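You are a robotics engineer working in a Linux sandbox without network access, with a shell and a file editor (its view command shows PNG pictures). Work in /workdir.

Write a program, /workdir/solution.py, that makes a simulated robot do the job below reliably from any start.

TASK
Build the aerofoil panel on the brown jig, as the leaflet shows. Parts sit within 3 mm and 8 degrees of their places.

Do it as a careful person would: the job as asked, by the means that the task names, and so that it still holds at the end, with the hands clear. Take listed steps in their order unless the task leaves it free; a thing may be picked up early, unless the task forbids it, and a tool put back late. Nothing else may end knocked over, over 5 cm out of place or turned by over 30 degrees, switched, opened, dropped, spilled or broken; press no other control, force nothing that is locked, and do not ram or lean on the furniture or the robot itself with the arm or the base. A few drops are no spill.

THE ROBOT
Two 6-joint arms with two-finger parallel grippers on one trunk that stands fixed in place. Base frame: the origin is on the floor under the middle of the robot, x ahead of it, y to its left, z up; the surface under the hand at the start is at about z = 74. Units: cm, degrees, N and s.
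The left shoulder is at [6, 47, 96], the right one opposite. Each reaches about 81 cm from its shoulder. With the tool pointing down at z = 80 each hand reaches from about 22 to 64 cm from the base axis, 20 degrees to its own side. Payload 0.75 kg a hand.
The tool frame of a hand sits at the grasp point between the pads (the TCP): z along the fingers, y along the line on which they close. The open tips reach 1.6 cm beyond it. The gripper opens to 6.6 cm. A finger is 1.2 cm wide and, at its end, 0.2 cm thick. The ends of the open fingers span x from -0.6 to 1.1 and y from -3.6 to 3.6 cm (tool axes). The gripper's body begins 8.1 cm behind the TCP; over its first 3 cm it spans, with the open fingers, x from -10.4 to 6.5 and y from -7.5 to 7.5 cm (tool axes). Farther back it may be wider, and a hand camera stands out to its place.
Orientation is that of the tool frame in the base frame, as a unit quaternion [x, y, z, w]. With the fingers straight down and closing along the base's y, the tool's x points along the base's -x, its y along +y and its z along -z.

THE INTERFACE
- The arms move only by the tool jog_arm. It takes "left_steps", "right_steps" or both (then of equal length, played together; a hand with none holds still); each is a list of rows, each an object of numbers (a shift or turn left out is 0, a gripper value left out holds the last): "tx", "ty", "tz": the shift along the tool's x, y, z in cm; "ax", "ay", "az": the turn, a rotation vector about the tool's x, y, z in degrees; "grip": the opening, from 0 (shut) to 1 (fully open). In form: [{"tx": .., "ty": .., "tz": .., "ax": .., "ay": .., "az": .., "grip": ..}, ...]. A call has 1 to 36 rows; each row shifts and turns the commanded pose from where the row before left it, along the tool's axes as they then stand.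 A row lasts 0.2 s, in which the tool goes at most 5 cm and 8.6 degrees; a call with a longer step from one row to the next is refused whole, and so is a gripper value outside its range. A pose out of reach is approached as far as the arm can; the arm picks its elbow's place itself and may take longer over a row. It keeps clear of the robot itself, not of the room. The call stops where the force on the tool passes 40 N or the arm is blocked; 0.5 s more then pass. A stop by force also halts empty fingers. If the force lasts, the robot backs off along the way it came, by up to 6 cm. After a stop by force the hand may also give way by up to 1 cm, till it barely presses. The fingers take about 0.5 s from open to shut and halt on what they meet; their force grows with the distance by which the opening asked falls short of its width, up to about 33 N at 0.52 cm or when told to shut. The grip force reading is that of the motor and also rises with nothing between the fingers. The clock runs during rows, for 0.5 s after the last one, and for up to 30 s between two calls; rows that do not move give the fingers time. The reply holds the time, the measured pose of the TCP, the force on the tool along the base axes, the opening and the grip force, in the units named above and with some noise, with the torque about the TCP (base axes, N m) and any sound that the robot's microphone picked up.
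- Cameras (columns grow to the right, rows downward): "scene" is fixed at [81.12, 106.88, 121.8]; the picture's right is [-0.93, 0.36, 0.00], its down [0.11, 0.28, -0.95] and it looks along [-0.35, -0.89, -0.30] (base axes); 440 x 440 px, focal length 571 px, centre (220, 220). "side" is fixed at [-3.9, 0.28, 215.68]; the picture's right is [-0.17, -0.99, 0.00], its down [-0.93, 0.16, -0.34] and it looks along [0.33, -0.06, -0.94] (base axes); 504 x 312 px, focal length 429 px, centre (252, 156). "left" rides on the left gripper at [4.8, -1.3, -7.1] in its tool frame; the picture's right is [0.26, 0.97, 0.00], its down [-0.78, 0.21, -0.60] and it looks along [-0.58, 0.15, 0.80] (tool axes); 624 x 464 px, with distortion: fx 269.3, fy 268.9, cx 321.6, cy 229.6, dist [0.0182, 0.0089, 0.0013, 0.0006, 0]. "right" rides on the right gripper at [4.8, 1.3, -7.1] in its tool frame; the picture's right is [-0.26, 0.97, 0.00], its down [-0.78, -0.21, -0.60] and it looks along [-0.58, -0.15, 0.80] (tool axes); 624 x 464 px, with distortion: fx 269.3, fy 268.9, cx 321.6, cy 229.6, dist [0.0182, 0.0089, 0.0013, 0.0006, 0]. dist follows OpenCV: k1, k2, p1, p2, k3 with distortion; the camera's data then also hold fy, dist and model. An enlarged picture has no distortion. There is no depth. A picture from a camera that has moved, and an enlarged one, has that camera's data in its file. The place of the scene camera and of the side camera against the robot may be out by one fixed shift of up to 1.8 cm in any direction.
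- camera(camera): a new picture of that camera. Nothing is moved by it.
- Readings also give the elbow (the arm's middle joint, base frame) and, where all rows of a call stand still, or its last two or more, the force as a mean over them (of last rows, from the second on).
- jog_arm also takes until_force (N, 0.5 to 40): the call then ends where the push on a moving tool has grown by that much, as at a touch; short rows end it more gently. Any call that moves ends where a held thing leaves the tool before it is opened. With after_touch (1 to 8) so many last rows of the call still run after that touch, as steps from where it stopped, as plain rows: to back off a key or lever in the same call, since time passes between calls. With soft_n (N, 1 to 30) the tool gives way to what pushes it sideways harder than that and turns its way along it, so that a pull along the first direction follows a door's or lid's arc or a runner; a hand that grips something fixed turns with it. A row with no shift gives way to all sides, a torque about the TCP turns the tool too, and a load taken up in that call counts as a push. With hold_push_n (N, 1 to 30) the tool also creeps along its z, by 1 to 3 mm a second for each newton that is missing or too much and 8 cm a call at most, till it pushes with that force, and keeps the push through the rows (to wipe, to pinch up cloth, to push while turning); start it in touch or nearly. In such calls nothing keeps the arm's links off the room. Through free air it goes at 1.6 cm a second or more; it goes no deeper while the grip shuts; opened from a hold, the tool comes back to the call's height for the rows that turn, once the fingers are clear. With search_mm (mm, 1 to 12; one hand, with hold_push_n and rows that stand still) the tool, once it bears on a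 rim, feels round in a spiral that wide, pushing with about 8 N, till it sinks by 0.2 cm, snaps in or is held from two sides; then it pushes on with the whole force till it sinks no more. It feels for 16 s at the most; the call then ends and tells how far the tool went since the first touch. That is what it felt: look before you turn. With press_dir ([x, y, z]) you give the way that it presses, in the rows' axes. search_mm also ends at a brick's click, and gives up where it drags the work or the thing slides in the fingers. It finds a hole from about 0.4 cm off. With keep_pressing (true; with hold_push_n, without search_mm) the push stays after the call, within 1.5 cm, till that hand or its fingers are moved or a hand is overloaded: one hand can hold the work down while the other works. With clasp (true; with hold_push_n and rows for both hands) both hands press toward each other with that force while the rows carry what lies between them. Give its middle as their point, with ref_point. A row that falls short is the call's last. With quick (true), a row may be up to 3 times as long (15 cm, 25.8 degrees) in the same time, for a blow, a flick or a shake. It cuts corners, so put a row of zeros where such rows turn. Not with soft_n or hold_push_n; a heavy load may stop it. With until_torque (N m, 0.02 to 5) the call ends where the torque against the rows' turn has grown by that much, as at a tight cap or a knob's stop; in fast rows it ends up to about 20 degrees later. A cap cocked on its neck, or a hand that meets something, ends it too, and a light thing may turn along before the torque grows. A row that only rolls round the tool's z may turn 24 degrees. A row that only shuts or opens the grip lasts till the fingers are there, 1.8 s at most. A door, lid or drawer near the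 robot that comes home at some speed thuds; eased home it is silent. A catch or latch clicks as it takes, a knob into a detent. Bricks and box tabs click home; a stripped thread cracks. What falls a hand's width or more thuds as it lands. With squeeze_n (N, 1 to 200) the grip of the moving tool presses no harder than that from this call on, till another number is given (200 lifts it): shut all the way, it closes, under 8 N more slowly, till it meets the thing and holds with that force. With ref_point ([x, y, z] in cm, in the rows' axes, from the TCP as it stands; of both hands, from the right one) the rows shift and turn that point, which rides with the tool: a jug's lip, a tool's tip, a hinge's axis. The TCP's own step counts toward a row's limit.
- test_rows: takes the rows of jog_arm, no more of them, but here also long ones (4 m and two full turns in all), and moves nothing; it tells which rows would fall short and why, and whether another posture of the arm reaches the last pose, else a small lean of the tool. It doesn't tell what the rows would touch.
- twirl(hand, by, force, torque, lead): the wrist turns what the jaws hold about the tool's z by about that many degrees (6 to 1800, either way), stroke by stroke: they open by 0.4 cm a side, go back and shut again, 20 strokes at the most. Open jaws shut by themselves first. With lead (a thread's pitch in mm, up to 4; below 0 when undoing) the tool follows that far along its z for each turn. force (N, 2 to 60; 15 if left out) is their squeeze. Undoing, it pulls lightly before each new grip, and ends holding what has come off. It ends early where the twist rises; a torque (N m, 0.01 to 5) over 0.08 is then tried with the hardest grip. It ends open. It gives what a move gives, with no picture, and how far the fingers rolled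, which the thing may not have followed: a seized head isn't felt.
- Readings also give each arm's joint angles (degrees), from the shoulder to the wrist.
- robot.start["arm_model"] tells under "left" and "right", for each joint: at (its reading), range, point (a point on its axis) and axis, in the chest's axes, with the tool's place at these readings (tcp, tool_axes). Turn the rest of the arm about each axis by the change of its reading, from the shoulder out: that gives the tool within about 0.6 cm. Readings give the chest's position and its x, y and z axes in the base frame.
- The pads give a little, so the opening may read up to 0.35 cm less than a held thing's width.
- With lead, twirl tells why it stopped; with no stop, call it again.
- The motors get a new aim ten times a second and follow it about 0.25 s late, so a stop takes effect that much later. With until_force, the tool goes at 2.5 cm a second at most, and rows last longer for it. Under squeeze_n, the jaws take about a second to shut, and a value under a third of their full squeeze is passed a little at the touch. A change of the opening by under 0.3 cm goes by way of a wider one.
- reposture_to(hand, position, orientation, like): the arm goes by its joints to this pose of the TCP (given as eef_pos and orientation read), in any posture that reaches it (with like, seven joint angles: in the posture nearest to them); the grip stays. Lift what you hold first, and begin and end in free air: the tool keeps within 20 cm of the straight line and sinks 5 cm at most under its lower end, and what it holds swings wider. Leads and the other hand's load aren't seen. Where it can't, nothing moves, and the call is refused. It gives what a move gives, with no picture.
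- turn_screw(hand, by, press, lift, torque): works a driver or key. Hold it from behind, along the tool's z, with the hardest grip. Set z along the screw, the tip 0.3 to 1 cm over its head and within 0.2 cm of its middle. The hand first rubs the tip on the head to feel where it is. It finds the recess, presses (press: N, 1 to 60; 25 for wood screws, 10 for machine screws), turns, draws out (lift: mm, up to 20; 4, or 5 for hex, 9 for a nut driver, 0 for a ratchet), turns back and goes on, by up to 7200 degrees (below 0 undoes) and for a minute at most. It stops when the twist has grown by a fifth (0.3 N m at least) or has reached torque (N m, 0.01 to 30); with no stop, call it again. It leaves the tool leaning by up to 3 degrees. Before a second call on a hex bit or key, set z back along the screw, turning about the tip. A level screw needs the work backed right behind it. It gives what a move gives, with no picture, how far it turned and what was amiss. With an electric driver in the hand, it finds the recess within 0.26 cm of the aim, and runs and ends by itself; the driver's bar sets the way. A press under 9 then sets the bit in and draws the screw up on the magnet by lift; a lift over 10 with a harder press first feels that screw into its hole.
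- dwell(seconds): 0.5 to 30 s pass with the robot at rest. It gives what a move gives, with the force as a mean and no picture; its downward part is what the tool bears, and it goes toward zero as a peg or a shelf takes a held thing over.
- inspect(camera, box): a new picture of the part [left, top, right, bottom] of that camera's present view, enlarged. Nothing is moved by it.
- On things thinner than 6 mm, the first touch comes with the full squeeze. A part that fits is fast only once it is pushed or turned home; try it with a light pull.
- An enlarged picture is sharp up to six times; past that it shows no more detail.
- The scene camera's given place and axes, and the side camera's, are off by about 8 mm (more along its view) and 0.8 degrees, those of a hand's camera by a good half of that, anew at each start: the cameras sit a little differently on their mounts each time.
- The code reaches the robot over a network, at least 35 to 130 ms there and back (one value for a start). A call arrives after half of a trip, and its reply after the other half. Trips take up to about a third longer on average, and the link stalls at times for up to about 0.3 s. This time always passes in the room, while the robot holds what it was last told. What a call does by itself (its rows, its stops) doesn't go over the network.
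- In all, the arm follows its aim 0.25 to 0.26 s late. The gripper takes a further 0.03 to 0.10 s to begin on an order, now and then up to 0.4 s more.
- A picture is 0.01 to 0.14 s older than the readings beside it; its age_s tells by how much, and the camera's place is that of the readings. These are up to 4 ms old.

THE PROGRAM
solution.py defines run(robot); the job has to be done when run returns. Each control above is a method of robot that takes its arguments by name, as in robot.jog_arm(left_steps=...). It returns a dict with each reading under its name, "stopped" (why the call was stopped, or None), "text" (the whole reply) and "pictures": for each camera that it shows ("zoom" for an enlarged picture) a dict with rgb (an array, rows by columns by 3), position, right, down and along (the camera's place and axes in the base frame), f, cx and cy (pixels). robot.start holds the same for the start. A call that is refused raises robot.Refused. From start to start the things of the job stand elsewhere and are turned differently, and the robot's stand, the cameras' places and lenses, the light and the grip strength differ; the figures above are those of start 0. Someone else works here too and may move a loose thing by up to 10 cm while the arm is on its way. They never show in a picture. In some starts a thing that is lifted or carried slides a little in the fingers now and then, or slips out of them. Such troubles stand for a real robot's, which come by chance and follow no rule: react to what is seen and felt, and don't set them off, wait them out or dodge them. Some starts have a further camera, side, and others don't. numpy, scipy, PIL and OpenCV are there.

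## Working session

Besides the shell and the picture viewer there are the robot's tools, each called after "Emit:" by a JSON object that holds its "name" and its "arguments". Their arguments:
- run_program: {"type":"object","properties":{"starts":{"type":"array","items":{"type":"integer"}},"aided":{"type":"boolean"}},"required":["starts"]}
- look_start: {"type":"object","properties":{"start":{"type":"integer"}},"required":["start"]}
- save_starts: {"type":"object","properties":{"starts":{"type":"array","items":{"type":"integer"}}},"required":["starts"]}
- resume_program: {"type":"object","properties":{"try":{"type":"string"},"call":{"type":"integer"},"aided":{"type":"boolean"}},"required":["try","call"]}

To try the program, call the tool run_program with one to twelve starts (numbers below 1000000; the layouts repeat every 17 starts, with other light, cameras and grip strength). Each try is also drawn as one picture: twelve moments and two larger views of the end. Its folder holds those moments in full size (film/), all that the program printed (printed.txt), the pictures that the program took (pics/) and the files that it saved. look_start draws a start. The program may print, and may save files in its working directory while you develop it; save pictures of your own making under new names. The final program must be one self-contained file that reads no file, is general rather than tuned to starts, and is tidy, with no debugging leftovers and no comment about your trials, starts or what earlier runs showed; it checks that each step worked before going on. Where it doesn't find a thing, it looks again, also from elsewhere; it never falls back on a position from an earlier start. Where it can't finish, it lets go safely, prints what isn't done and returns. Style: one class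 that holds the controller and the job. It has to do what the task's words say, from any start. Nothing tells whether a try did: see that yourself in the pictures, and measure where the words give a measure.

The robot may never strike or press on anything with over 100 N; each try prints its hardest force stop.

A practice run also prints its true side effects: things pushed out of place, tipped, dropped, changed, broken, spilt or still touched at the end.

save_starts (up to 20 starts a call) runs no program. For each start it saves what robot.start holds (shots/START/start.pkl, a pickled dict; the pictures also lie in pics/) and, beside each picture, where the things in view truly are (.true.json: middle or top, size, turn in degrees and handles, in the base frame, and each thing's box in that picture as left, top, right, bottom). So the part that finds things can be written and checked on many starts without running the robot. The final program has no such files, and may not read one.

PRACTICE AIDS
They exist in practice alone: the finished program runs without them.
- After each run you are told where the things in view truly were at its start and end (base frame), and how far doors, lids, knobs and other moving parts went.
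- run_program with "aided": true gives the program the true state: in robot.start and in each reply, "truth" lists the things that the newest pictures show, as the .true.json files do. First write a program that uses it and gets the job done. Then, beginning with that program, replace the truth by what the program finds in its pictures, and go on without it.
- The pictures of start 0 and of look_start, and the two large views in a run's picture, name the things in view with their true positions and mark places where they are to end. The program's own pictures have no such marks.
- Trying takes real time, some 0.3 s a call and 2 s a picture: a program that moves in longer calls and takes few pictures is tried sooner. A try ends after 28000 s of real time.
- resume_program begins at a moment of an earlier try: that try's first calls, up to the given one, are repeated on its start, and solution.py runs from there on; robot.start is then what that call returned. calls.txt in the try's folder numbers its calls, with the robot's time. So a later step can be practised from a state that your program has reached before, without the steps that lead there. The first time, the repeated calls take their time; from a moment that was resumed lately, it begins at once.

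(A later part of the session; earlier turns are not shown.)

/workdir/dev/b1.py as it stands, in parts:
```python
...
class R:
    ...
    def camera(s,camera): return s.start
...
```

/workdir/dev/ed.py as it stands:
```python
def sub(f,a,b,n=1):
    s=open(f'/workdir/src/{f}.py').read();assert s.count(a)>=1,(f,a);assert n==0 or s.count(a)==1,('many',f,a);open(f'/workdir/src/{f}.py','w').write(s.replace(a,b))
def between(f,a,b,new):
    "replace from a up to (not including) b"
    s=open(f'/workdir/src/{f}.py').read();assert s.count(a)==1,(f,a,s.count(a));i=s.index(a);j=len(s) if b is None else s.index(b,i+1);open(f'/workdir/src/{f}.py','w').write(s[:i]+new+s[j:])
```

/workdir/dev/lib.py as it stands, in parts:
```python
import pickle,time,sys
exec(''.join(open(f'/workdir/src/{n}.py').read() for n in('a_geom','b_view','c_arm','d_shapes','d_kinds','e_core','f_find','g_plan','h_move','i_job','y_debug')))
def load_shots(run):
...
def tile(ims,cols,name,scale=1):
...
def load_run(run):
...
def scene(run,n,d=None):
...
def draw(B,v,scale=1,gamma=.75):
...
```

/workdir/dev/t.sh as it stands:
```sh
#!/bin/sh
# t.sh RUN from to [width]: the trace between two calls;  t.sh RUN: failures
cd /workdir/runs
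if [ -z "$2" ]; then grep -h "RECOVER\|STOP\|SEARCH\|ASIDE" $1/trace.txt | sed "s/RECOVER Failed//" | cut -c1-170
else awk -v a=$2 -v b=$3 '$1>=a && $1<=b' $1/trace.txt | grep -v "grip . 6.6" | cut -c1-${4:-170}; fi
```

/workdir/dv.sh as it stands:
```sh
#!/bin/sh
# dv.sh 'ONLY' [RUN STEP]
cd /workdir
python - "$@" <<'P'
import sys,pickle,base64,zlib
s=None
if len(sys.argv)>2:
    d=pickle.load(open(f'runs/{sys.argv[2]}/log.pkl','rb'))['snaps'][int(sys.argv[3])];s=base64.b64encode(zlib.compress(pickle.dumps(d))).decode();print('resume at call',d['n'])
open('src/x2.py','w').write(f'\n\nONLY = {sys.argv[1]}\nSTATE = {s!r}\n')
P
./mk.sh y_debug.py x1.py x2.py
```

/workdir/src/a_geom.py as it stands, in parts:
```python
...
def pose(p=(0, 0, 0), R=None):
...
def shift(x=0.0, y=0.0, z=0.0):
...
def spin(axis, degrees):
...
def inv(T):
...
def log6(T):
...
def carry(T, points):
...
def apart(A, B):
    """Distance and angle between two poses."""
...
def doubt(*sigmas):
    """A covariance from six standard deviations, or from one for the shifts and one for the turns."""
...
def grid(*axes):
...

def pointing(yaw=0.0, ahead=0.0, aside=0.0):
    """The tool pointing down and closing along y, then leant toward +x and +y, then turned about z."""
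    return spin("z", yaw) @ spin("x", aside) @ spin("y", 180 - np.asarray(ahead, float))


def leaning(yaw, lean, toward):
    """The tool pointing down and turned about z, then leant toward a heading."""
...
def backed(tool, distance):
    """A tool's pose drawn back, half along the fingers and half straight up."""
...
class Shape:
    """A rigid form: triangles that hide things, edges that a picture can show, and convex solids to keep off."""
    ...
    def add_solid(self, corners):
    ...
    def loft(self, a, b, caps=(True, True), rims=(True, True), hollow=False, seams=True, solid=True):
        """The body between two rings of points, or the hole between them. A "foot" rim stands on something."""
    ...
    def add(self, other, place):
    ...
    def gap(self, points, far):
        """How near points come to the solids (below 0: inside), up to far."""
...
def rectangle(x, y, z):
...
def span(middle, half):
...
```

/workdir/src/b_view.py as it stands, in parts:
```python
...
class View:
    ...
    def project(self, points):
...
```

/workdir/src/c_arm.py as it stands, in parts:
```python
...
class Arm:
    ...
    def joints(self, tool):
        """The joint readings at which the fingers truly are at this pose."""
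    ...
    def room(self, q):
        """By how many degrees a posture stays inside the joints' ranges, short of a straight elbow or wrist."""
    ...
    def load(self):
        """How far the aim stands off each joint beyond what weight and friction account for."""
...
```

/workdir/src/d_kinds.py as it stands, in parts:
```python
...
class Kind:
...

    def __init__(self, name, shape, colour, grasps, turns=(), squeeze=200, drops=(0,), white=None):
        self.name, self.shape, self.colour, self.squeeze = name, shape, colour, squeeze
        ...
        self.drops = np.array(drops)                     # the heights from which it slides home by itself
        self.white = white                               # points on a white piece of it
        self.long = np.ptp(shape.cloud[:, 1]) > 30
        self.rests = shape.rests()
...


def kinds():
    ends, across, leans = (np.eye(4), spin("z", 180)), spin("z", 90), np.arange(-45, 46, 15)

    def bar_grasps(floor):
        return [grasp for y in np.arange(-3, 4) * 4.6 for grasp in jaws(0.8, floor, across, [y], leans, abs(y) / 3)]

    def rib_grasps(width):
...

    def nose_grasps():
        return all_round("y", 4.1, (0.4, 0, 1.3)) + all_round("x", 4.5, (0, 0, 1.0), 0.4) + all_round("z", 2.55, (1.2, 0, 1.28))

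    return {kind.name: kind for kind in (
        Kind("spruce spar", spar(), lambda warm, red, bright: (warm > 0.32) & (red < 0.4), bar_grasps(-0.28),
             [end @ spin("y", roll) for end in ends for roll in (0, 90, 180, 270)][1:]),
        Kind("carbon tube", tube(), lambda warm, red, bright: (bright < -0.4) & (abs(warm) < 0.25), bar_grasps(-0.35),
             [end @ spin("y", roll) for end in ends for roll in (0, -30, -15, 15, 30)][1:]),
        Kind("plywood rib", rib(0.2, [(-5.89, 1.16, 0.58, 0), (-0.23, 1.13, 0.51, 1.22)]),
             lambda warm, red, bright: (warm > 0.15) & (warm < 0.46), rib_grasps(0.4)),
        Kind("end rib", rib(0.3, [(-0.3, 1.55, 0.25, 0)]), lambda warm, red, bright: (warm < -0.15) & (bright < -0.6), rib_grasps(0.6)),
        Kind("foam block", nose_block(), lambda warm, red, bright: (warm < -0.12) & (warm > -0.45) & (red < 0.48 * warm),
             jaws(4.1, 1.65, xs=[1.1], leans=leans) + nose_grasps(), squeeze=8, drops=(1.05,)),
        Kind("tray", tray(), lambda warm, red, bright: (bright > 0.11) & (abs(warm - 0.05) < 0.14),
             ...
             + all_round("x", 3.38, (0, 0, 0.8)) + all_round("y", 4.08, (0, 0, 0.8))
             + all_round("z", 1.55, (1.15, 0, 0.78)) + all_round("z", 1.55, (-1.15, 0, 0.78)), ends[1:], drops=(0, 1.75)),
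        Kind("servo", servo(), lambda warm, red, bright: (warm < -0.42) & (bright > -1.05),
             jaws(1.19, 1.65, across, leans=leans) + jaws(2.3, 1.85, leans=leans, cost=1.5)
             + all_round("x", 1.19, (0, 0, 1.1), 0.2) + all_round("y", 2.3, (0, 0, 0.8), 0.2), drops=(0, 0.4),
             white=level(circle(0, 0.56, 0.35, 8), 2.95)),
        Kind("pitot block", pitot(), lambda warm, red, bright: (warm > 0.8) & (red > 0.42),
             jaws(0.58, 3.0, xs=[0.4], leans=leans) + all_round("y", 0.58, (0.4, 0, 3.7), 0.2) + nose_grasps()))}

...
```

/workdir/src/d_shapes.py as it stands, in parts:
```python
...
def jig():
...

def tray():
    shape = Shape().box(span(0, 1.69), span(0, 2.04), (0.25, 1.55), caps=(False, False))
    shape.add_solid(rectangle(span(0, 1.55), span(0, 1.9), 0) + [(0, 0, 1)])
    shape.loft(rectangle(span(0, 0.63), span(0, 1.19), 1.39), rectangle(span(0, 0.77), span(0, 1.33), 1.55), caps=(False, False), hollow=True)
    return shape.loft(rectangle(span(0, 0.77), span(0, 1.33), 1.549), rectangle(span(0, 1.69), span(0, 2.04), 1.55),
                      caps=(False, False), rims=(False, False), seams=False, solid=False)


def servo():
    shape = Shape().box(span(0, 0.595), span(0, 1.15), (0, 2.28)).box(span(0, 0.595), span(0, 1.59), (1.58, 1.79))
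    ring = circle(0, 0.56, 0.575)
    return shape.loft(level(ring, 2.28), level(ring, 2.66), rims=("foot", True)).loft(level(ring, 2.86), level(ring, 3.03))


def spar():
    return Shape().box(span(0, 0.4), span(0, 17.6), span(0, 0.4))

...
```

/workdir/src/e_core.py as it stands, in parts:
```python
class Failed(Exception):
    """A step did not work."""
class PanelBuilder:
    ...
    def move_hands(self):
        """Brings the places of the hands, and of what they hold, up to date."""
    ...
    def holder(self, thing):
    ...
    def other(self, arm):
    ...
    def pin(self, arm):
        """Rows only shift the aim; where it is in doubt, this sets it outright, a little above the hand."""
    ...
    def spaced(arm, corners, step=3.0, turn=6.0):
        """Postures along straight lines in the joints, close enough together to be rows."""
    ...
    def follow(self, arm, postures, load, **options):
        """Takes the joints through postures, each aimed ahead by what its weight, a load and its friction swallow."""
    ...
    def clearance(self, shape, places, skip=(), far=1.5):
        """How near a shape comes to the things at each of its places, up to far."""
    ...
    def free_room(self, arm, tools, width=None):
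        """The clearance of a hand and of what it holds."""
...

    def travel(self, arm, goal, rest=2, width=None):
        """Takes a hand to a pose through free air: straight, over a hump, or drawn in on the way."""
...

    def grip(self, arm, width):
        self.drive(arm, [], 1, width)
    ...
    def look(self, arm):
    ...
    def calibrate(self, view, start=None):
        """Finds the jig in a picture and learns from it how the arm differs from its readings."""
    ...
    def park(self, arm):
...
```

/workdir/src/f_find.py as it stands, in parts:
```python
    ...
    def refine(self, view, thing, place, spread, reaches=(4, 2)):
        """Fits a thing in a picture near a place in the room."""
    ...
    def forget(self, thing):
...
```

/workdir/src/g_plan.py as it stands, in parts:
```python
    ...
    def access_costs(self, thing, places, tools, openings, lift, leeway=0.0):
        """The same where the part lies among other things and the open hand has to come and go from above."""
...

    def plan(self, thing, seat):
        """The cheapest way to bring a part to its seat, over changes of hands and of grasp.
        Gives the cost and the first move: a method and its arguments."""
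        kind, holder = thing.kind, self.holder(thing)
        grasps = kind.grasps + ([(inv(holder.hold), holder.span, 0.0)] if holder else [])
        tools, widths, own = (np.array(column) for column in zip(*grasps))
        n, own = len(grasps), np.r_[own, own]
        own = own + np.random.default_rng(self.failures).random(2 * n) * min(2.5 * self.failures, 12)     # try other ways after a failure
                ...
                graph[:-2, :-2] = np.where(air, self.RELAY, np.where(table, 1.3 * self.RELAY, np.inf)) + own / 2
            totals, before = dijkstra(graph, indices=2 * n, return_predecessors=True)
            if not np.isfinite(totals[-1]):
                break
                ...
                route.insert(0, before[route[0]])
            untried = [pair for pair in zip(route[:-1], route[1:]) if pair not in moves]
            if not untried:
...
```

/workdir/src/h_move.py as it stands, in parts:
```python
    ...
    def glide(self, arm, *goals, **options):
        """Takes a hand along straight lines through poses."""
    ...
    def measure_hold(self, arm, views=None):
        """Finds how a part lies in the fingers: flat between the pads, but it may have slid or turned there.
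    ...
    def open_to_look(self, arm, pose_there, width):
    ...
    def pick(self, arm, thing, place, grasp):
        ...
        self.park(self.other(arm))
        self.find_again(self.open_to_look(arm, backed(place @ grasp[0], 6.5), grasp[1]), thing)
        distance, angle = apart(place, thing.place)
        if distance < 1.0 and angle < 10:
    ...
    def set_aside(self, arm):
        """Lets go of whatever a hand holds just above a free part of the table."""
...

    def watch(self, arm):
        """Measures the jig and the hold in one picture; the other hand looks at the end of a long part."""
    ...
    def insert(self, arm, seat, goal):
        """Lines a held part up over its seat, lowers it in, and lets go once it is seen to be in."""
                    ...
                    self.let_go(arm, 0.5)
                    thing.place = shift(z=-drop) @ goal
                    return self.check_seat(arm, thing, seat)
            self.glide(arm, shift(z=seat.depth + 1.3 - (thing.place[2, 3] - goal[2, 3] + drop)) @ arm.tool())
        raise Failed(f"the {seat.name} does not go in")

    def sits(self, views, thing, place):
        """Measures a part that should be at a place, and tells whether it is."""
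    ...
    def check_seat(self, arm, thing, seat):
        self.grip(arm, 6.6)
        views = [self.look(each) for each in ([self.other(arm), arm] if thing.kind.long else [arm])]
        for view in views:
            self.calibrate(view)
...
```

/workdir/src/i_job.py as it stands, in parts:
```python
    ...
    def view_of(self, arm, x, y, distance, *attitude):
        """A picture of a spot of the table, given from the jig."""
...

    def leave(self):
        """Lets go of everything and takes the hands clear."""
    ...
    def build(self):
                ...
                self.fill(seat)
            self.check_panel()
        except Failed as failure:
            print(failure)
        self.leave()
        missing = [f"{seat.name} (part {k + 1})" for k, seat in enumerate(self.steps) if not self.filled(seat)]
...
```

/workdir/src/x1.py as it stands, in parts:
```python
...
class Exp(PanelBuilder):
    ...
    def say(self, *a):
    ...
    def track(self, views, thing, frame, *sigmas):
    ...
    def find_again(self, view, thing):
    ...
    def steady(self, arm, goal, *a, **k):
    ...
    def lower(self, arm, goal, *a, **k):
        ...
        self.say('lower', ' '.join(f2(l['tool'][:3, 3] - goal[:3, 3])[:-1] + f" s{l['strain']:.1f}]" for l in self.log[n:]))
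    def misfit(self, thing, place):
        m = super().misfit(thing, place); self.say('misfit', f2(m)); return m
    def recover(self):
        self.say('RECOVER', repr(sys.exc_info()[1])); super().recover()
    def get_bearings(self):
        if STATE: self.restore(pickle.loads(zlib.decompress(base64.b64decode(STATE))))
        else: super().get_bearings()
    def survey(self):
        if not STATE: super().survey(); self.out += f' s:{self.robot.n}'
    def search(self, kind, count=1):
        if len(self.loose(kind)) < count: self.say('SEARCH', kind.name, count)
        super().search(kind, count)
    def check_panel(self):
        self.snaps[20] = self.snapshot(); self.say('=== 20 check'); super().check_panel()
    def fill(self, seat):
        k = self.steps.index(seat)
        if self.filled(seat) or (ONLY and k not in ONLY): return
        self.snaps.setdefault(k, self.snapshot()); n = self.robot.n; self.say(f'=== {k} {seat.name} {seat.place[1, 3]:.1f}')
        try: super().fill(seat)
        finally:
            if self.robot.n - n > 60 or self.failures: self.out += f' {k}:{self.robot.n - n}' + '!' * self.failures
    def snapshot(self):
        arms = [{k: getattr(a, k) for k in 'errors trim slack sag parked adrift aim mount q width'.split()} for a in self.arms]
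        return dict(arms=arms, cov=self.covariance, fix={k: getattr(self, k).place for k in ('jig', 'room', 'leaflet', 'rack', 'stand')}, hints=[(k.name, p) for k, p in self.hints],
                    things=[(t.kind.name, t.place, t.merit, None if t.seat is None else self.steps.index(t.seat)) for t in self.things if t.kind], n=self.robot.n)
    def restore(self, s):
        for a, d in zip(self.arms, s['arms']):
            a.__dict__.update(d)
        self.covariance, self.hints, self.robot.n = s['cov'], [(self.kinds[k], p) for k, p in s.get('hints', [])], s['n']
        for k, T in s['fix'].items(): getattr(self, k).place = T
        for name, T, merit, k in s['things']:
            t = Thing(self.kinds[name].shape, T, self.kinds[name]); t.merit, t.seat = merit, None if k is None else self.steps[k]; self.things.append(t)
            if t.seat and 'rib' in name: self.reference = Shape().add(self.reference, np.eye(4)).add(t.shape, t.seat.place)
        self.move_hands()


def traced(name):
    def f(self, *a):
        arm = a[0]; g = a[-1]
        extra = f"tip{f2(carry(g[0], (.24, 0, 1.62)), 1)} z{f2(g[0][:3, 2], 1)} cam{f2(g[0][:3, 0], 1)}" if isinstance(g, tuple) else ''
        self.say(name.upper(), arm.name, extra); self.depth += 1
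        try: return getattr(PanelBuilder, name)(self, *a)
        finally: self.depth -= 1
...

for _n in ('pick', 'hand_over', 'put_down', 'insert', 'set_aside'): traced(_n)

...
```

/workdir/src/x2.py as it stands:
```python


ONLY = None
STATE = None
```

```bash
cd /workdir; dev/t.sh 026_start3 197 202 130; echo; dev/t.sh 026_start3 234 240 130; echo; dev/t.sh 026_start3 299 303 130; echo; dev/t.sh 026_start4 97 104 130; echo; dev/t.sh 026_start1 595 607 130; echo;  dev/t.sh 026_start4 542 560 130
```

```text
 198   track l ok [.97 .86] [.04 -.00 .05][.4 -.8 .4] @ [-1.38 42.14 4.65][-.3 -.5 -.3]
 198  HAND_OVER left tip[-.1 .0 1.5] z[.7 .0 -.7] cam[.7 .0 .7]
 200   track l ok [.96 .87] [.04 -.00 .04][.4 -.8 .3] @ [-23.17 5.06 22.40][-13.0 -35.3 -23.5]
 200  RECOVER Failed('the right arm has no free way')
 201  track l ok [.97 .87] [.04 -.00 .04][.4 -.8 .3] @ [-23.17 5.06 22.40][-13.1 -35.3 -23.5]
 201  HAND_OVER left tip[-.1 .0 1.5] z[.7 .0 -.7] cam[.7 .0 .7]

 236   track r ok [.82 .74] [-.00 -.02 -.02][-.2 .7 .1] @ [-.00 -6.92 -.02][-.2 .7 .1]
 236   misfit [.03 .07]
 236  === 4 plywood rib -2.3
 236  PICK left tip[4.6 .0 .4] z[-.3 .0 -1.0] cam[-1.0 .0 .3]
 237  RECOVER Failed("a pose is out of the left arm's reach")
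 237  PICK left tip[4.6 .0 .4] z[-.3 .0 -1.0] cam[-1.0 .0 .3]
 237  RECOVER Failed("a pose is out of the left arm's reach")
 237  PICK left tip[4.6 .0 .4] z[-.3 .0 -1.0] cam[-1.0 .0 .3]
 237  RECOVER Failed("a pose is out of the left arm's reach")
 237  PICK left tip[1.9 .0 .8] z[-.3 .0 -1.0] cam[-1.0 .0 .3]
 239   track l ok [.82 .66] [-.02 .01 -.10][-.3 .2 .1] @ [-1.45 39.49 -.22][-.2 .3 .1]
 239   again 0.00 [-.02 .01 -.10 -.27 .23 .10]

 299   track l ok [.96 .79] [-.05 .02 .16][-.5 -1.0 .1] @ [-1.63 31.77 4.53][.4 -.4 .1]
 299  HAND_OVER left tip[-4.5 .0 1.5] z[.7 .0 -.7] cam[.7 .0 .7]
 301   track l ok [.96 .80] [-.05 .02 .15][-.3 -1.0 .0] @ [-21.97 7.22 24.55][-11.5 -31.1 -8.1]
 301  RECOVER Failed('the right arm has no free way')
 302  track l ok [.95 .81] [-.05 .02 .15][-.3 -1.0 .0] @ [-21.97 7.22 24.55][-11.5 -31.1 -8.1]
 302  HAND_OVER left tip[-2.1 .0 1.5] z[.7 .0 -.7] cam[-.7 .0 -.7]

  99   track l ok [.90 .81] [.00 .04 -.04][.1 1.8 -.1] @ [-3.28 .04 .36][.1 1.8 -.1]
  99   misfit [.04 -.02]
  99  === 1 end rib -16.2
  99  PICK left tip[-6.8 .0 1.2] z[.7 .0 -.7] cam[.7 .0 .7]
  99  RECOVER Failed('the right arm has no free way')
 101  PICK left tip[-6.8 .0 1.2] z[.7 .0 -.7] cam[.7 .0 .7]
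 101  RECOVER Failed('the right arm has no free way')
 102  PICK left tip[-6.8 .0 1.2] z[.7 .0 -.7] cam[.7 .0 .7]

 595  RECOVER Failed('the foam block does not go in')
 597  track r ok [.84 .70] [.07 -.00 -.34][.3 -.1 -.1] @ [-5.80 -4.34 9.05][.5 -.8 .4]
 597  PUT_DOWN right 
 599   track r ok [.99 .91] [.07 -.00 -.34][.4 -.1 -.1] @ [-1.84 -45.05 2.24][-.3 .1 19.8]
 603   lower [-.27 .13 .64 s-0.1] [-.01 .09 .50 s0.2] [.07 .09 .33 s0.4]
 604   grip r 5.5 -> 5.37 0.0
 605  PICK right tip[1.1 .0 1.6] z[.0 .0 -1.0] cam[1.0 .0 .0]
 605  RECOVER Failed('the right arm has no free way')
 605  PICK right tip[1.1 .0 1.8] z[.3 .0 -1.0] cam[1.0 .0 .3]
 605  RECOVER Failed('the right arm has no free way')
 605  PICK right tip[1.1 .0 1.6] z[.0 .0 -1.0] cam[1.0 .0 .0]
 605  RECOVER Failed('the right arm has no free way')
 605  PICK right tip[1.1 .0 1.6] z[.0 .0 -1.0] cam[1.0 .0 .0]
 605  RECOVER Failed('the right arm has no free way')
 605  PICK right tip[1.1 .0 1.8] z[.3 .0 -1.0] cam[1.0 .0 .3]
 605  RECOVER Failed('the right arm has no free way')
 605  PICK right tip[1.1 .0 1.6] z[.0 .0 -1.0] cam[-1.0 .0 -.0]
 607   again 2.08 [-.11 -.01 .37 .29 .15 -.29]

 542   track r ok [.92 .85] [-.02 .02 .07][-.5 1.4 .3] @ [-6.02 4.62 .07][-.5 1.4 .3]
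 542   misfit [.05 .11]
 542  === 13 foam block 9.2
 542  PICK right tip[1.1 .0 1.9] z[.5 .0 -.9] cam[.9 .0 .5]
 545   again 2.05 [-.09 .07 .02 .12 -.11 -.09]
 546   steady 0 [.18 .04 .23] [.1 -.2 -.0]
 549   steady 2 [-.00 .10 .08] [.2 .2 .1]
 550   grip r 0 -> 0.0 14.0
 551   grip r 5.5 -> 5.51 0.0
 552  RECOVER Failed('the fingers did not close on a part')
 552  PICK right tip[1.1 .0 1.8] z[.3 .0 -1.0] cam[1.0 .0 .3]
 554   note foam block 1.94 [9.55 -34.97 -1.89][.1 .3 45.6] True
 554   again 2.05 [.00 .00 .00 .00 .00 .00]
 554  RECOVER Failed('a foam block is not where it was')
 554  PICK right tip[1.1 .0 1.6] z[.0 .0 -1.0] cam[1.0 .0 .0]
 556   again 2.05 [.05 .01 .02 -.12 .05 .12]
 557   steady 0 [-.10 -.08 .32] [-.0 -.1 -.1]
 559   steady 1 [-.00 .06 -.02] [.0 -.2 .5]
 560   grip r 0 -> 4.05 8.8
```

```bash
cd /workdir/dev; python - <<'P'
from ed import *
between('d_shapes','def tray():','def servo():','''def tray():
    def ring(x, y, z):
        return rectangle(span(0, x), span(0, y), z)

    bare = dict(caps=(False, False), solid=False)
    shape = Shape().add_solid(ring(1.69, 2.04, 1.55) + ring(1.69, 2.04, 0.25) + ring(1.55, 1.9, 0))
    shape.loft(ring(1.69, 2.04, 0.25), ring(1.69, 2.04, 1.55), **bare)
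    shape.loft(ring(1.55, 1.9, 0), ring(1.69, 2.04, 0.25), rims=(True, False), **bare)
    shape.loft(ring(0.63, 1.19, 0), ring(0.63, 1.19, 1.39), rims=(True, False), hollow=True, **bare)
    shape.loft(ring(0.63, 1.19, 1.39), ring(0.77, 1.33, 1.55), hollow=True, **bare)
    for inner, outer in ((ring(0.77, 1.33, 1.549), ring(1.69, 2.04, 1.55)), (ring(0.63, 1.19, 0), ring(1.55, 1.9, 0.001))):
        shape.loft(inner, outer, rims=(False, False), seams=False, **bare)
    return shape


''')
P
cat > t1.py <<'P'
from lib import *
import itertools
ims=[]
for run,ns in (('026_start2',(630,632,634,636,684,688,690,692)),):
    d=load_run(run)
    for n in ns:
        B,v=scene(run,n,d);t=[t for t in B.things if t.kind and t.kind.name=='tray'][0];T0=t.place;out=[]
        for flip in (0,1):
            T=T0@(shift(z=1.55)@spin('y',180) if flip else np.eye(4))
            f=B.refine(v,t,T,doubt(.3,.3,.3,1,1,3),(6,3,2));out.append((f.quality,f.place))
            print(n,'up' if T[2,2]>0 else 'dn',f'{f.share:.2f} {f.quality:.2f} {f.count}',end=' | ')
        print()
        t.place=max(out,key=lambda o:o[0])[1];u=v.project(carry(t.place,(0,0,.8))).astype(int)*3
        B.things=[x for x in B.things if x.kind is None or x is t or x.seat];ims.append(draw(B,v,3)[max(u[1]-220,0):u[1]+220,u[0]-240:u[0]+240])
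tile(ims,4,'/workdir/tmp/m.png')
P
python t1.py
```

```text
630 dn 0.64 0.49 158 | 630 up 0.88 0.71 176 | 
632 up 0.88 0.71 217 | 632 dn 0.54 0.43 152 | 
634 dn 0.63 0.49 154 | 634 up 0.88 0.76 174 | 
636 dn 0.50 0.53 124 | 636 up 0.88 0.67 176 | 
684 up 0.57 0.49 201 | 684 dn 0.92 0.84 397 | 
688 up 0.62 0.54 142 | 688 dn 0.83 0.64 221 | 
690 up 0.63 0.51 129 | 690 dn 0.82 0.65 225 | 
692 up 0.65 0.54 123 | 692 dn 0.79 0.62 197 | 
```

View /workdir/tmp/m.png

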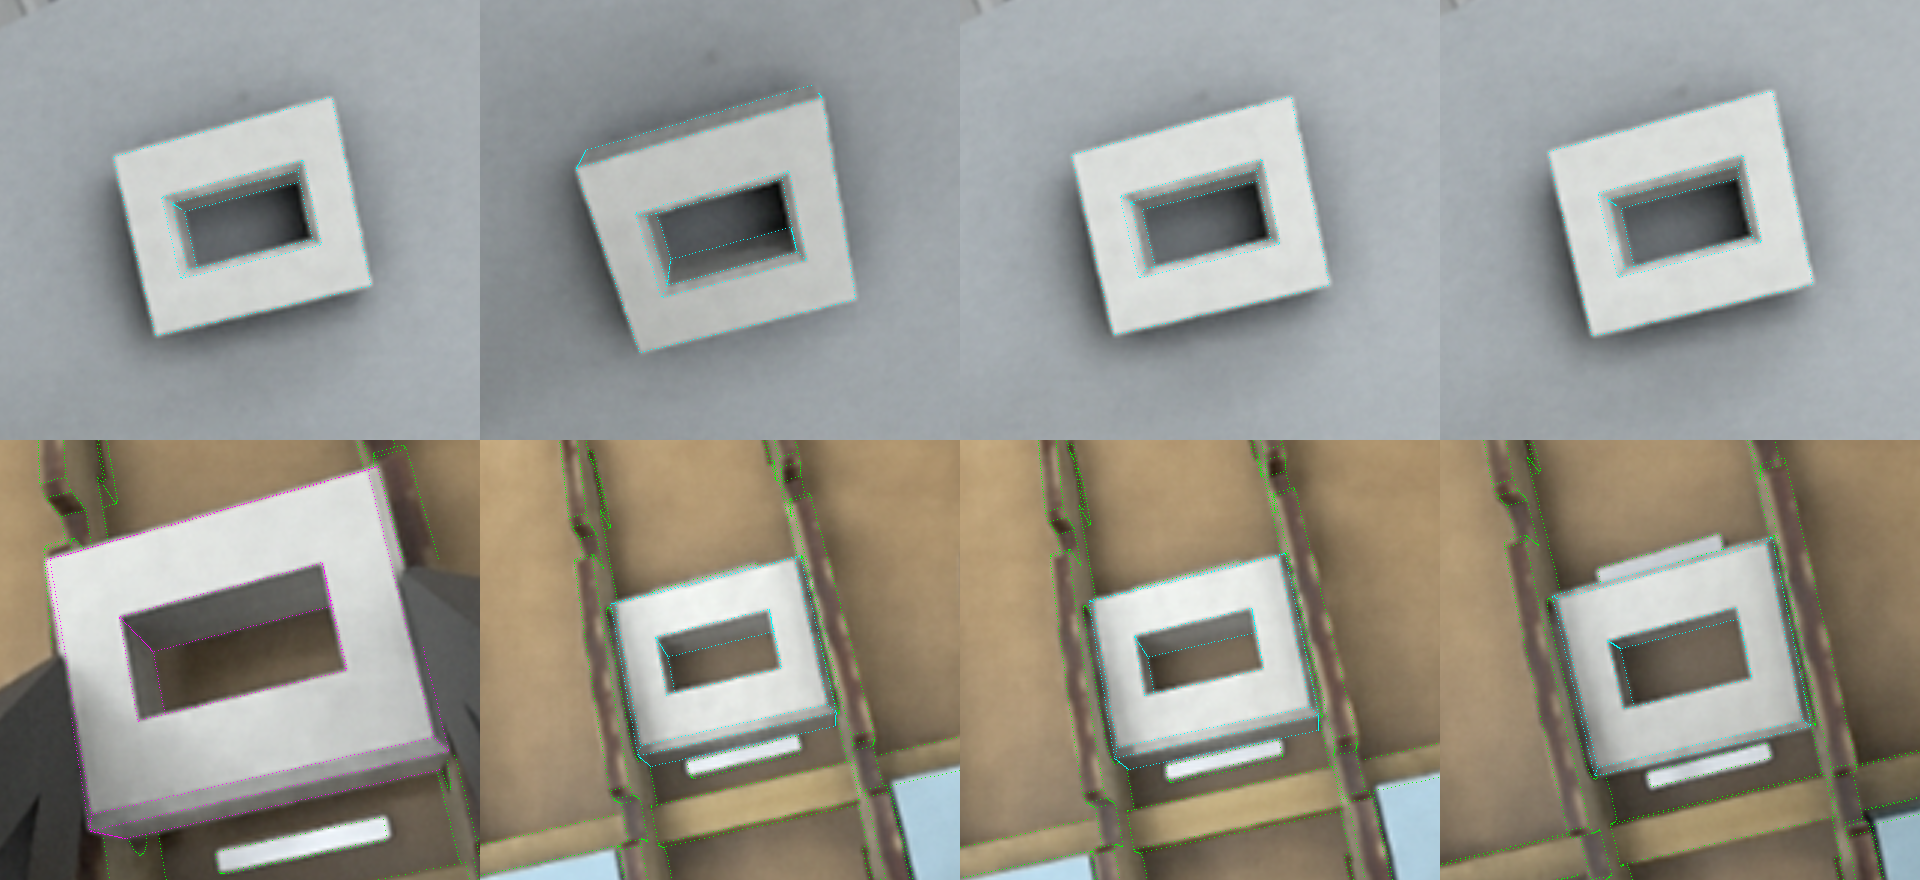

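```bash
cd /workdir/dev; python - <<'P'
from ed import *
between('e_core','    def travel(self','    def grip(self','''    def route(self, arm, goal, width):
        """Postures that lead a hand to a goal through free air: straight if it can be, else over a net of others."""
        nodes = np.array([arm.q, goal])
        ends = arm.tool(nodes)
        rooms = self.free_room(arm, ends, width)

        def free(postures):
            tools = arm.tool(postures)
            distance, angle = apart(ends[:, None], tools)
            return self.free_room(arm, tools, width) >= np.minimum((rooms[:, None] - 0.15 + 0.08 * distance + 0.008 * angle).min(0), 1.2)

        if free(self.spaced(arm, nodes, 1.5, 4)).all():
            return nodes
        back = np.array([3, 7, 12])
        drawn_back = arm.joints(np.r_[backed(ends[:, None], back), ends[:, None] @ shift(z=-back), shift(z=back) @ ends[:, None]])
        others = np.r_[drawn_back.reshape(-1, 6), [(q[0], -5, 100, 0, 80, q[5]) for q in nodes],
                       np.linspace(*nodes, 60) + self.random.normal([0, -8, 0, 0, 0, 0], [14, 8, 10, 10, 12, 25], (60, 6))]
        others = others[arm.room(others) > 0]
        nodes = np.r_[nodes, others[free(others)]]
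        lengths, checked = np.linalg.norm((nodes[:, None] - nodes) * [1, 1, 0.8, 0.4, 0.5, 0.3], axis=2) + 4, set()
        for _ in range(250):
            path = shortest_path(lengths, 0, 1)[1]
            if not path:
                break
            leg = next((leg for leg in zip(path[:-1], path[1:]) if leg not in checked), None)
            if leg is None:
                return nodes[path]
            checked.add(leg)
            if not free(self.spaced(arm, nodes[list(leg)], 1.5, 4)).all():
                lengths[leg] = lengths[leg[::-1]] = np.inf
        raise Failed(f"the {arm.name} arm has no free way")

    def travel(self, arm, goal, rest=2, width=None):
        if arm.adrift:
            self.pin(arm)
        arm.trim = np.eye(4)
        posture = arm.joints(goal)
        if arm.room(posture) < -2:
            raise Failed(f"a pose is out of the {arm.name} arm's reach")
        self.follow(arm, self.spaced(arm, self.route(arm, posture, max(arm.width, width or 0))), 0, rest=rest, width=width)
        arm.sag = arm.load()

''')
sub('a_geom','''def pointing(''','''def shortest_path(lengths, start, end):
    """The length and the nodes of the shortest path in a graph; no nodes if there is none."""
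    totals, before = dijkstra(lengths, indices=start, return_predecessors=True)
    path = [end] if np.isfinite(totals[end]) else []
    while path and path[0] != start:
        path.insert(0, before[path[0]])
    return totals[end], path


def pointing(''')
between('g_plan','            totals, before = dijkstra','            untried =','''            total, route = shortest_path(graph, 2 * n, 2 * n + 1)
            route = route[1:-1]
            if not route:
                break
''')
sub('g_plan','totals[-1]','total',0)
sub('g_plan','''        kind, holder = thing.kind, self.holder(thing)
''','''        kind, holder = thing.kind, self.holder(thing)
        if not holder and self.covered(thing):
            return np.inf, None, None
''')
sub('g_plan','''    def plan(self''','''    def covered(self, thing):
        """Whether a seated part keeps this one from being lifted."""
        return self.clearance(thing.shape, shift(z=1.1) @ thing.place[None], [other for other in self.things if not other.seat])[0] < -0.2

    def plan(self''')
# kinds: spots to press on
sub('d_kinds','colour, grasps, turns=()','colour, grasps, spots, turns=()')
sub('d_kinds','''        self.white = white ''','''        self.spots = np.array(spots)                     # where it may be pressed on
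        self.white = white ''')
sub('d_kinds','''    def nose_grasps''','''    bar_spots, rib_spots = [(0, y, 0) for y in (-13.8, 0, 13.8)], [(-4.6, 0, 2.55), (0, 0, 2.33), (4.2, 0, 1.52)]

    def nose_grasps''')
sub('d_kinds','bar_grasps(-0.28),','bar_grasps(-0.28), bar_spots,')
sub('d_kinds','bar_grasps(-0.35),','bar_grasps(-0.35), bar_spots,')
sub('d_kinds','rib_grasps(0.4)),','rib_grasps(0.4), rib_spots),')
sub('d_kinds',''', lambda warm, red, bright: (warm < -0.15) & (bright < -0.6), rib_grasps(0.6)),''',''',
             lambda warm, red, bright: (warm < -0.15) & (bright < -0.6), rib_grasps(0.6), rib_spots),''')
sub('d_kinds','nose_grasps(), squeeze=8','nose_grasps(), [(0.8, 0, 2.48)], squeeze=8')
sub('d_kinds','''(-1.15, 0, 0.78)), ends[1:], drops''','''(-1.15, 0, 0.78)),
             [(-1.23, 0, 1.55), (1.23, 0, 1.55)], ends[1:], drops''')
sub('d_kinds','''(0, 0, 0.8), 0.2), drops=(0, 0.4),
             white''','''(0, 0, 0.8), 0.2), [(0, 0.4, 3.03)],
             drops=(0, 0.4), white''')
sub('d_kinds','+ nose_grasps()))}','+ nose_grasps(), [(0.4, 0, 4.58)]))}')
sub('d_kinds','''    bar_spots, rib_spots = [(0, y, 0) for y in (-13.8, 0, 13.8)], [(-4.6, 0, 2.55), (0, 0, 2.33), (4.2, 0, 1.52)]

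''','')
sub('d_kinds','''np.arange(-45, 46, 15)
''','''np.arange(-45, 46, 15)
    bar_spots, rib_spots = [(0, y, 0.4) for y in (-13.8, 0, 13.8)], [(-4.6, 0, 2.55), (0, 0, 2.33), (4.2, 0, 1.52)]
''')
sub('h_move','''        self.find_again(self.open_to_look(arm, backed(place @ grasp[0], 6.5), grasp[1]), thing)
''','''        before = backed(place @ grasp[0], np.array([6.5, 5.5, 4.5, 3.5]))
        self.find_again(self.open_to_look(arm, before[(arm.room(arm.joints(before)) > 0).argmax()], grasp[1]), thing)
''')
between('h_move','''                    thing.place = shift(z=-drop) @ goal''','            self.glide(arm, shift(z=seat.depth + 1.3','''                    self.grip(arm, 6.6)
                    return self.settle(thing, seat, self.look_from(*[helper] * thing.kind.long, arm))
''')
between('h_move','    def watch(self','    def misfit','''    def look_from(self, *arms):
        """Pictures from hands that are over the jig, each measured against it."""
        views = [self.look(arm) for arm in arms]
        for view in views:
            self.calibrate(view)
        return views

    def watch(self, arm):
        """Measures the jig and the hold in one picture; the other hand looks at the end of a long part."""
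        return self.measure_hold(arm, self.look_from(*[self.other(arm)] * arm.held.kind.long, arm))

''')
between('h_move','    def sits(self',None,'''    def press(self, thing, place):
        """Presses on a part with the shut fingers, where it lies highest above its place."""
        spots = carry(min(thing.place @ thing.kind.turns, key=lambda each: apart(each, place)[1]), thing.kind.spots)
        heights = spots[:, 2] - carry(place, thing.kind.spots)[:, 2]
        yaw, lean, toward = grid(np.arange(-180, 180, 30), np.arange(0, 41, 10), (-45, 0, 45))
        tools = pose(spots[heights.argmax()]) @ leaning(yaw, lean, toward) @ shift(-0.24, 0, -1.62)
        costs = self.access_costs(thing, np.eye(4)[None], tools, np.zeros(len(tools)), 0)[0] + np.tile(lean / 10, 2)
        if not np.isfinite(costs.min()):
            raise Failed(f"no hand can press on the {thing.kind.name}")
        arm, tool = self.arms[costs.argmin() // len(tools)], tools[costs.argmin() % len(tools)]
        self.park(self.other(arm))
        self.travel(arm, shift(z=3.5) @ tool, width=0)
        self.look_from(arm)
        self.glide(arm, shift(z=0.9) @ tool)
        self.steady(arm, shift(z=0.7) @ tool, 0.12, sink=0.3)
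        self.lower(arm, shift(z=-heights.max() - 0.3) @ tool, 0.9)
        self.glide(arm, shift(z=5) @ arm.tool())

    def look_at_seat(self, thing):
        """New pictures of a part on the jig, of a long part one of either end."""
        x, y = (inv(self.jig.place) @ thing.place)[:2, 3]
        spots = [(self.right, -14), (self.left, 14)] if thing.kind.long else [(self.left if y > 8 else self.right, y)]
        views = []
        for arm, y in spots:
            views.append(self.view_of(arm, x, y, 22, 0, self.random.uniform(0, 30), self.random.uniform(-60, 60)))
            self.calibrate(views[-1])
        return views

    def settle(self, thing, seat, views):
        """Makes sure that a part lies in its seat: presses it home if it is high, and looks again if in doubt."""
        place, thing.seat = self.jig.place @ seat.place, None
        for attempt in range(4):
            thing.place = place
            found = self.track(views, thing, place, [0.15, 0.15, 0.25, 1, 1.5, 0.7], [0.3, 0.3, 0.7, 3, 6, 2])
            beside, over = self.misfit(thing, place)
            if found and beside < 0.27 and over < (0.17, 0.22, 0.27, 0.3)[attempt]:
                thing.place, thing.seat = place, seat
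                return
            if attempt == 3:
                break
            if found and beside < 0.6 and over > 0.17:
                self.press(thing, place)
            views = self.look_at_seat(thing)
        raise Failed(f"the {seat.name} does not sit in its place")
''')
between('i_job','    def recover(self','    def leave(self','''    def recover(self):
        """Takes the hands up from whatever they are at, and puts aside a part whose hold can't be made out."""
        for arm in self.arms:
            try:
                if self.free_room(arm, arm.tool()[None])[0] < 1.4:
                    self.glide(arm, shift(z=5) @ arm.tool())
                if arm.held:
                    try:
                        self.measure_hold(arm)
                    except Failed:
                        if arm.held:
                            self.set_aside(arm)
            except Failed as failure:
                print(failure)

    def advance(self, seat):
        """Makes the next move toward a filled seat; a part that lies on the jig is dealt with before the others."""
        kind = self.kinds[seat.name]
        if not any(arm.held for arm in self.arms):
            self.search(kind, sum(other.name == seat.name and not self.filled(other) for other in self.steps) if self.failures else 1)
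        loose = self.loose(kind)
        parts = ([part for part in loose if self.holder(part)]
                 or [part for part in loose if self.board.gap(carry(inv(self.jig.place) @ part.place, part.shape.cloud) * [1, 1, 0], 1).min() <= 0]
                 or loose)
        if not parts:
            raise Failed(f"no {seat.name} was found")
        _, move, arguments = min((self.plan(part, seat) for part in parts), key=lambda plan: plan[0])
        if move:
            return move(*arguments)
        part = parts[0]
        if self.holder(part):
            if self.failures % 2:
                self.set_aside(self.holder(part))
        elif max(self.misfit(part, self.jig.place @ seat.place)) < 1:
            return self.settle(part, seat, self.look_at_seat(part))
        elif self.failures % 2:
            self.forget(part)
        raise Failed(f"there is no way to bring a {seat.name} to its place")

    def filled(self, seat):
        return any(thing.seat is seat for thing in self.things)

    def fill(self, seat):
        """Brings a part to a seat, move by move, with a new plan after each."""
        self.failures = 0
        for _ in range(50):
            if self.filled(seat):
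                self.reference = Shape().add(self.jig.shape, np.eye(4))
                for thing in self.things:
                    if thing.seat and "rib" in thing.seat.name:
                        self.reference.add(thing.shape, thing.seat.place)
                return
            try:
                self.advance(seat)
            except Failed as failure:
                print(failure)
                self.recover()
                self.failures += 1
            if self.failures > 12:
                break
        raise Failed(f"gave up on the {seat.name}")

    def check_panel(self):
        """Looks the finished panel over from both ends; the lower spar is hidden, and held in place by the ribs."""
        views = []
        for arm in self.arms:
            for y, lean in ((11, 0), (2, 15)):
                views.append(self.view_of(arm, -1, y * arm.side, 25, 0, lean, 0))
                self.calibrate(views[-1])
        for thing in [thing for thing in self.things if thing.seat in self.steps[1:]]:
            nearest = sorted(views, key=lambda view: np.linalg.norm(view.camera[:3, 3] - thing.place[:3, 3]))
            try:
                self.settle(thing, thing.seat, views[::2] if thing.kind.long else nearest[:2])
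            except Failed as failure:
                print(failure)

''')
sub('i_job','''            self.check_panel()
''','''            self.check_panel()
            for seat in self.steps:
                self.fill(seat)
''')
sub('x1',"('pick', 'hand_over', 'put_down', 'insert', 'set_aside'): traced(_n)","('pick', 'hand_over', 'put_down', 'insert', 'set_aside'): traced(_n)")
sub('x1','''    def recover(self):''','''    def press(self, thing, place):
        self.say('PRESS', thing.kind.name); self.out += ' P'; super().press(thing, place)
    def look_at_seat(self, thing):
        self.say('RELOOK', thing.kind.name); self.out += ' L'; return super().look_at_seat(thing)
    def route(self, arm, goal, width):
        t = time.process_time()
        try: r = super().route(arm, goal, width); return r
        finally:
            if time.process_time() - t > 1: self.say('slow route', f'{time.process_time() - t:.1f}')
    def recover(self):''')
P
sed -i 's/RECOVER\\|STOP/RECOVER\\|PRESS\\|RELOOK\\|slow\\|STOP/' t.sh; cd ..; ./dv.sh None 026_start1 10; grep -n "self.long" src/d_kinds.py
```

```text
resume at call 425
25:        self.long = np.ptp(shape.cloud[:, 1]) > 30
```

```bash
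cd /workdir; sed -i 's/self.long = np.ptp(shape.cloud\[:, 1\]) > 30/self.long = bool(np.ptp(shape.cloud[:, 1]) > 30)/' src/d_kinds.py; ./dv.sh None; cd dev; python - <<'P'
from lib import *
B,v=scene('026_start1',597)
for k in B.kinds.values(): print(k.name,len(k.grasps),len(k.rests),end='; ')
s=pickle.load(open('/workdir/runs/026_start1/log.pkl','rb'))
l=[x for x in s['log'] if x['n']<=605 and x['arm']=='right'][-1];a=B.right;a.q=l['q'];a.held=None;a.width=5.4
B.left.q=[x for x in s['log'] if x['n']<=605 and x['arm']=='left'][-1]['q'];B.move_hands()
for t in B.things:
    if t.kind and t.place[2,3]>80: t.place=shift(0,0,-30)@t.place
g=a.tool()@spin('z',170);g=a.joints(g);print(a.q,g)
t=time.time();print(B.route(a,g,5.5),time.time()-t)
P
```

```text
spruce spar 80 6; carbon tube 80 26; plywood rib 117 4; end rib 117 4; foam block 86 5; tray 152 6; servo 64 10; pitot block 71 7; [ -5.79  29.64  96.6   -1.46  55.31 -24.57] [ -5.79  29.64  96.6   -1.46  55.31 145.43]
Traceback (most recent call last):
  File "<stdin>", line 10, in <module>
  File "<string>", line 915, in route
  File "<string>", line 912, in free
  File "<string>", line 65, in apart
  File "<string>", line 45, in log6
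  File "scipy/spatial/transform/_rotation.pyx", line 1128, in scipy.spatial.transform._rotation.Rotation.from_matrix
ValueError: Expected `matrix` to have shape (3, 3) or (N, 3, 3), got (2, 43, 3, 3)
```

```bash
cd /workdir/dev; python - <<'P'
from ed import *
between('a_geom','def log6','def adjoint','''def log6(T):
    turns = Rotation.from_matrix(T[..., :3, :3].reshape(-1, 3, 3).copy()).as_rotvec(degrees=True)
    return np.concatenate([T[..., :3, 3], turns.reshape(T.shape[:-2] + (3,))], -1)


''')
P
python - <<'P'
from lib import *
B,v=scene('026_start1',597)
s=pickle.load(open('/workdir/runs/026_start1/log.pkl','rb'))
l=[x for x in s['log'] if x['n']<=605 and x['arm']=='right'][-1];a=B.right;a.q=l['q'];a.held=None;a.width=5.4
B.left.q=[x for x in s['log'] if x['n']<=605 and x['arm']=='left'][-1]['q'];B.move_hands()
for t in B.things:
    if t.kind and t.place[2,3]>80: t.place=shift(0,0,-30)@t.place
g=a.tool()@spin('z',170);g=a.joints(g);print(a.q,g)
t=time.time();print(B.route(a,g,5.5),time.time()-t)
P
cd ..; ./dv.sh None
```

```text
[ -5.79  29.64  96.6   -1.46  55.31 -24.57] [ -5.79  29.64  96.6   -1.46  55.31 145.43]
[[ -5.79  29.64  96.6   -1.46  55.31 -24.57]
 [  5.24  28.39  97.35 -15.73  53.69  13.82]
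 [ -5.79  29.64  96.6   -1.46  55.31 145.43]] 0.17763400077819824
```

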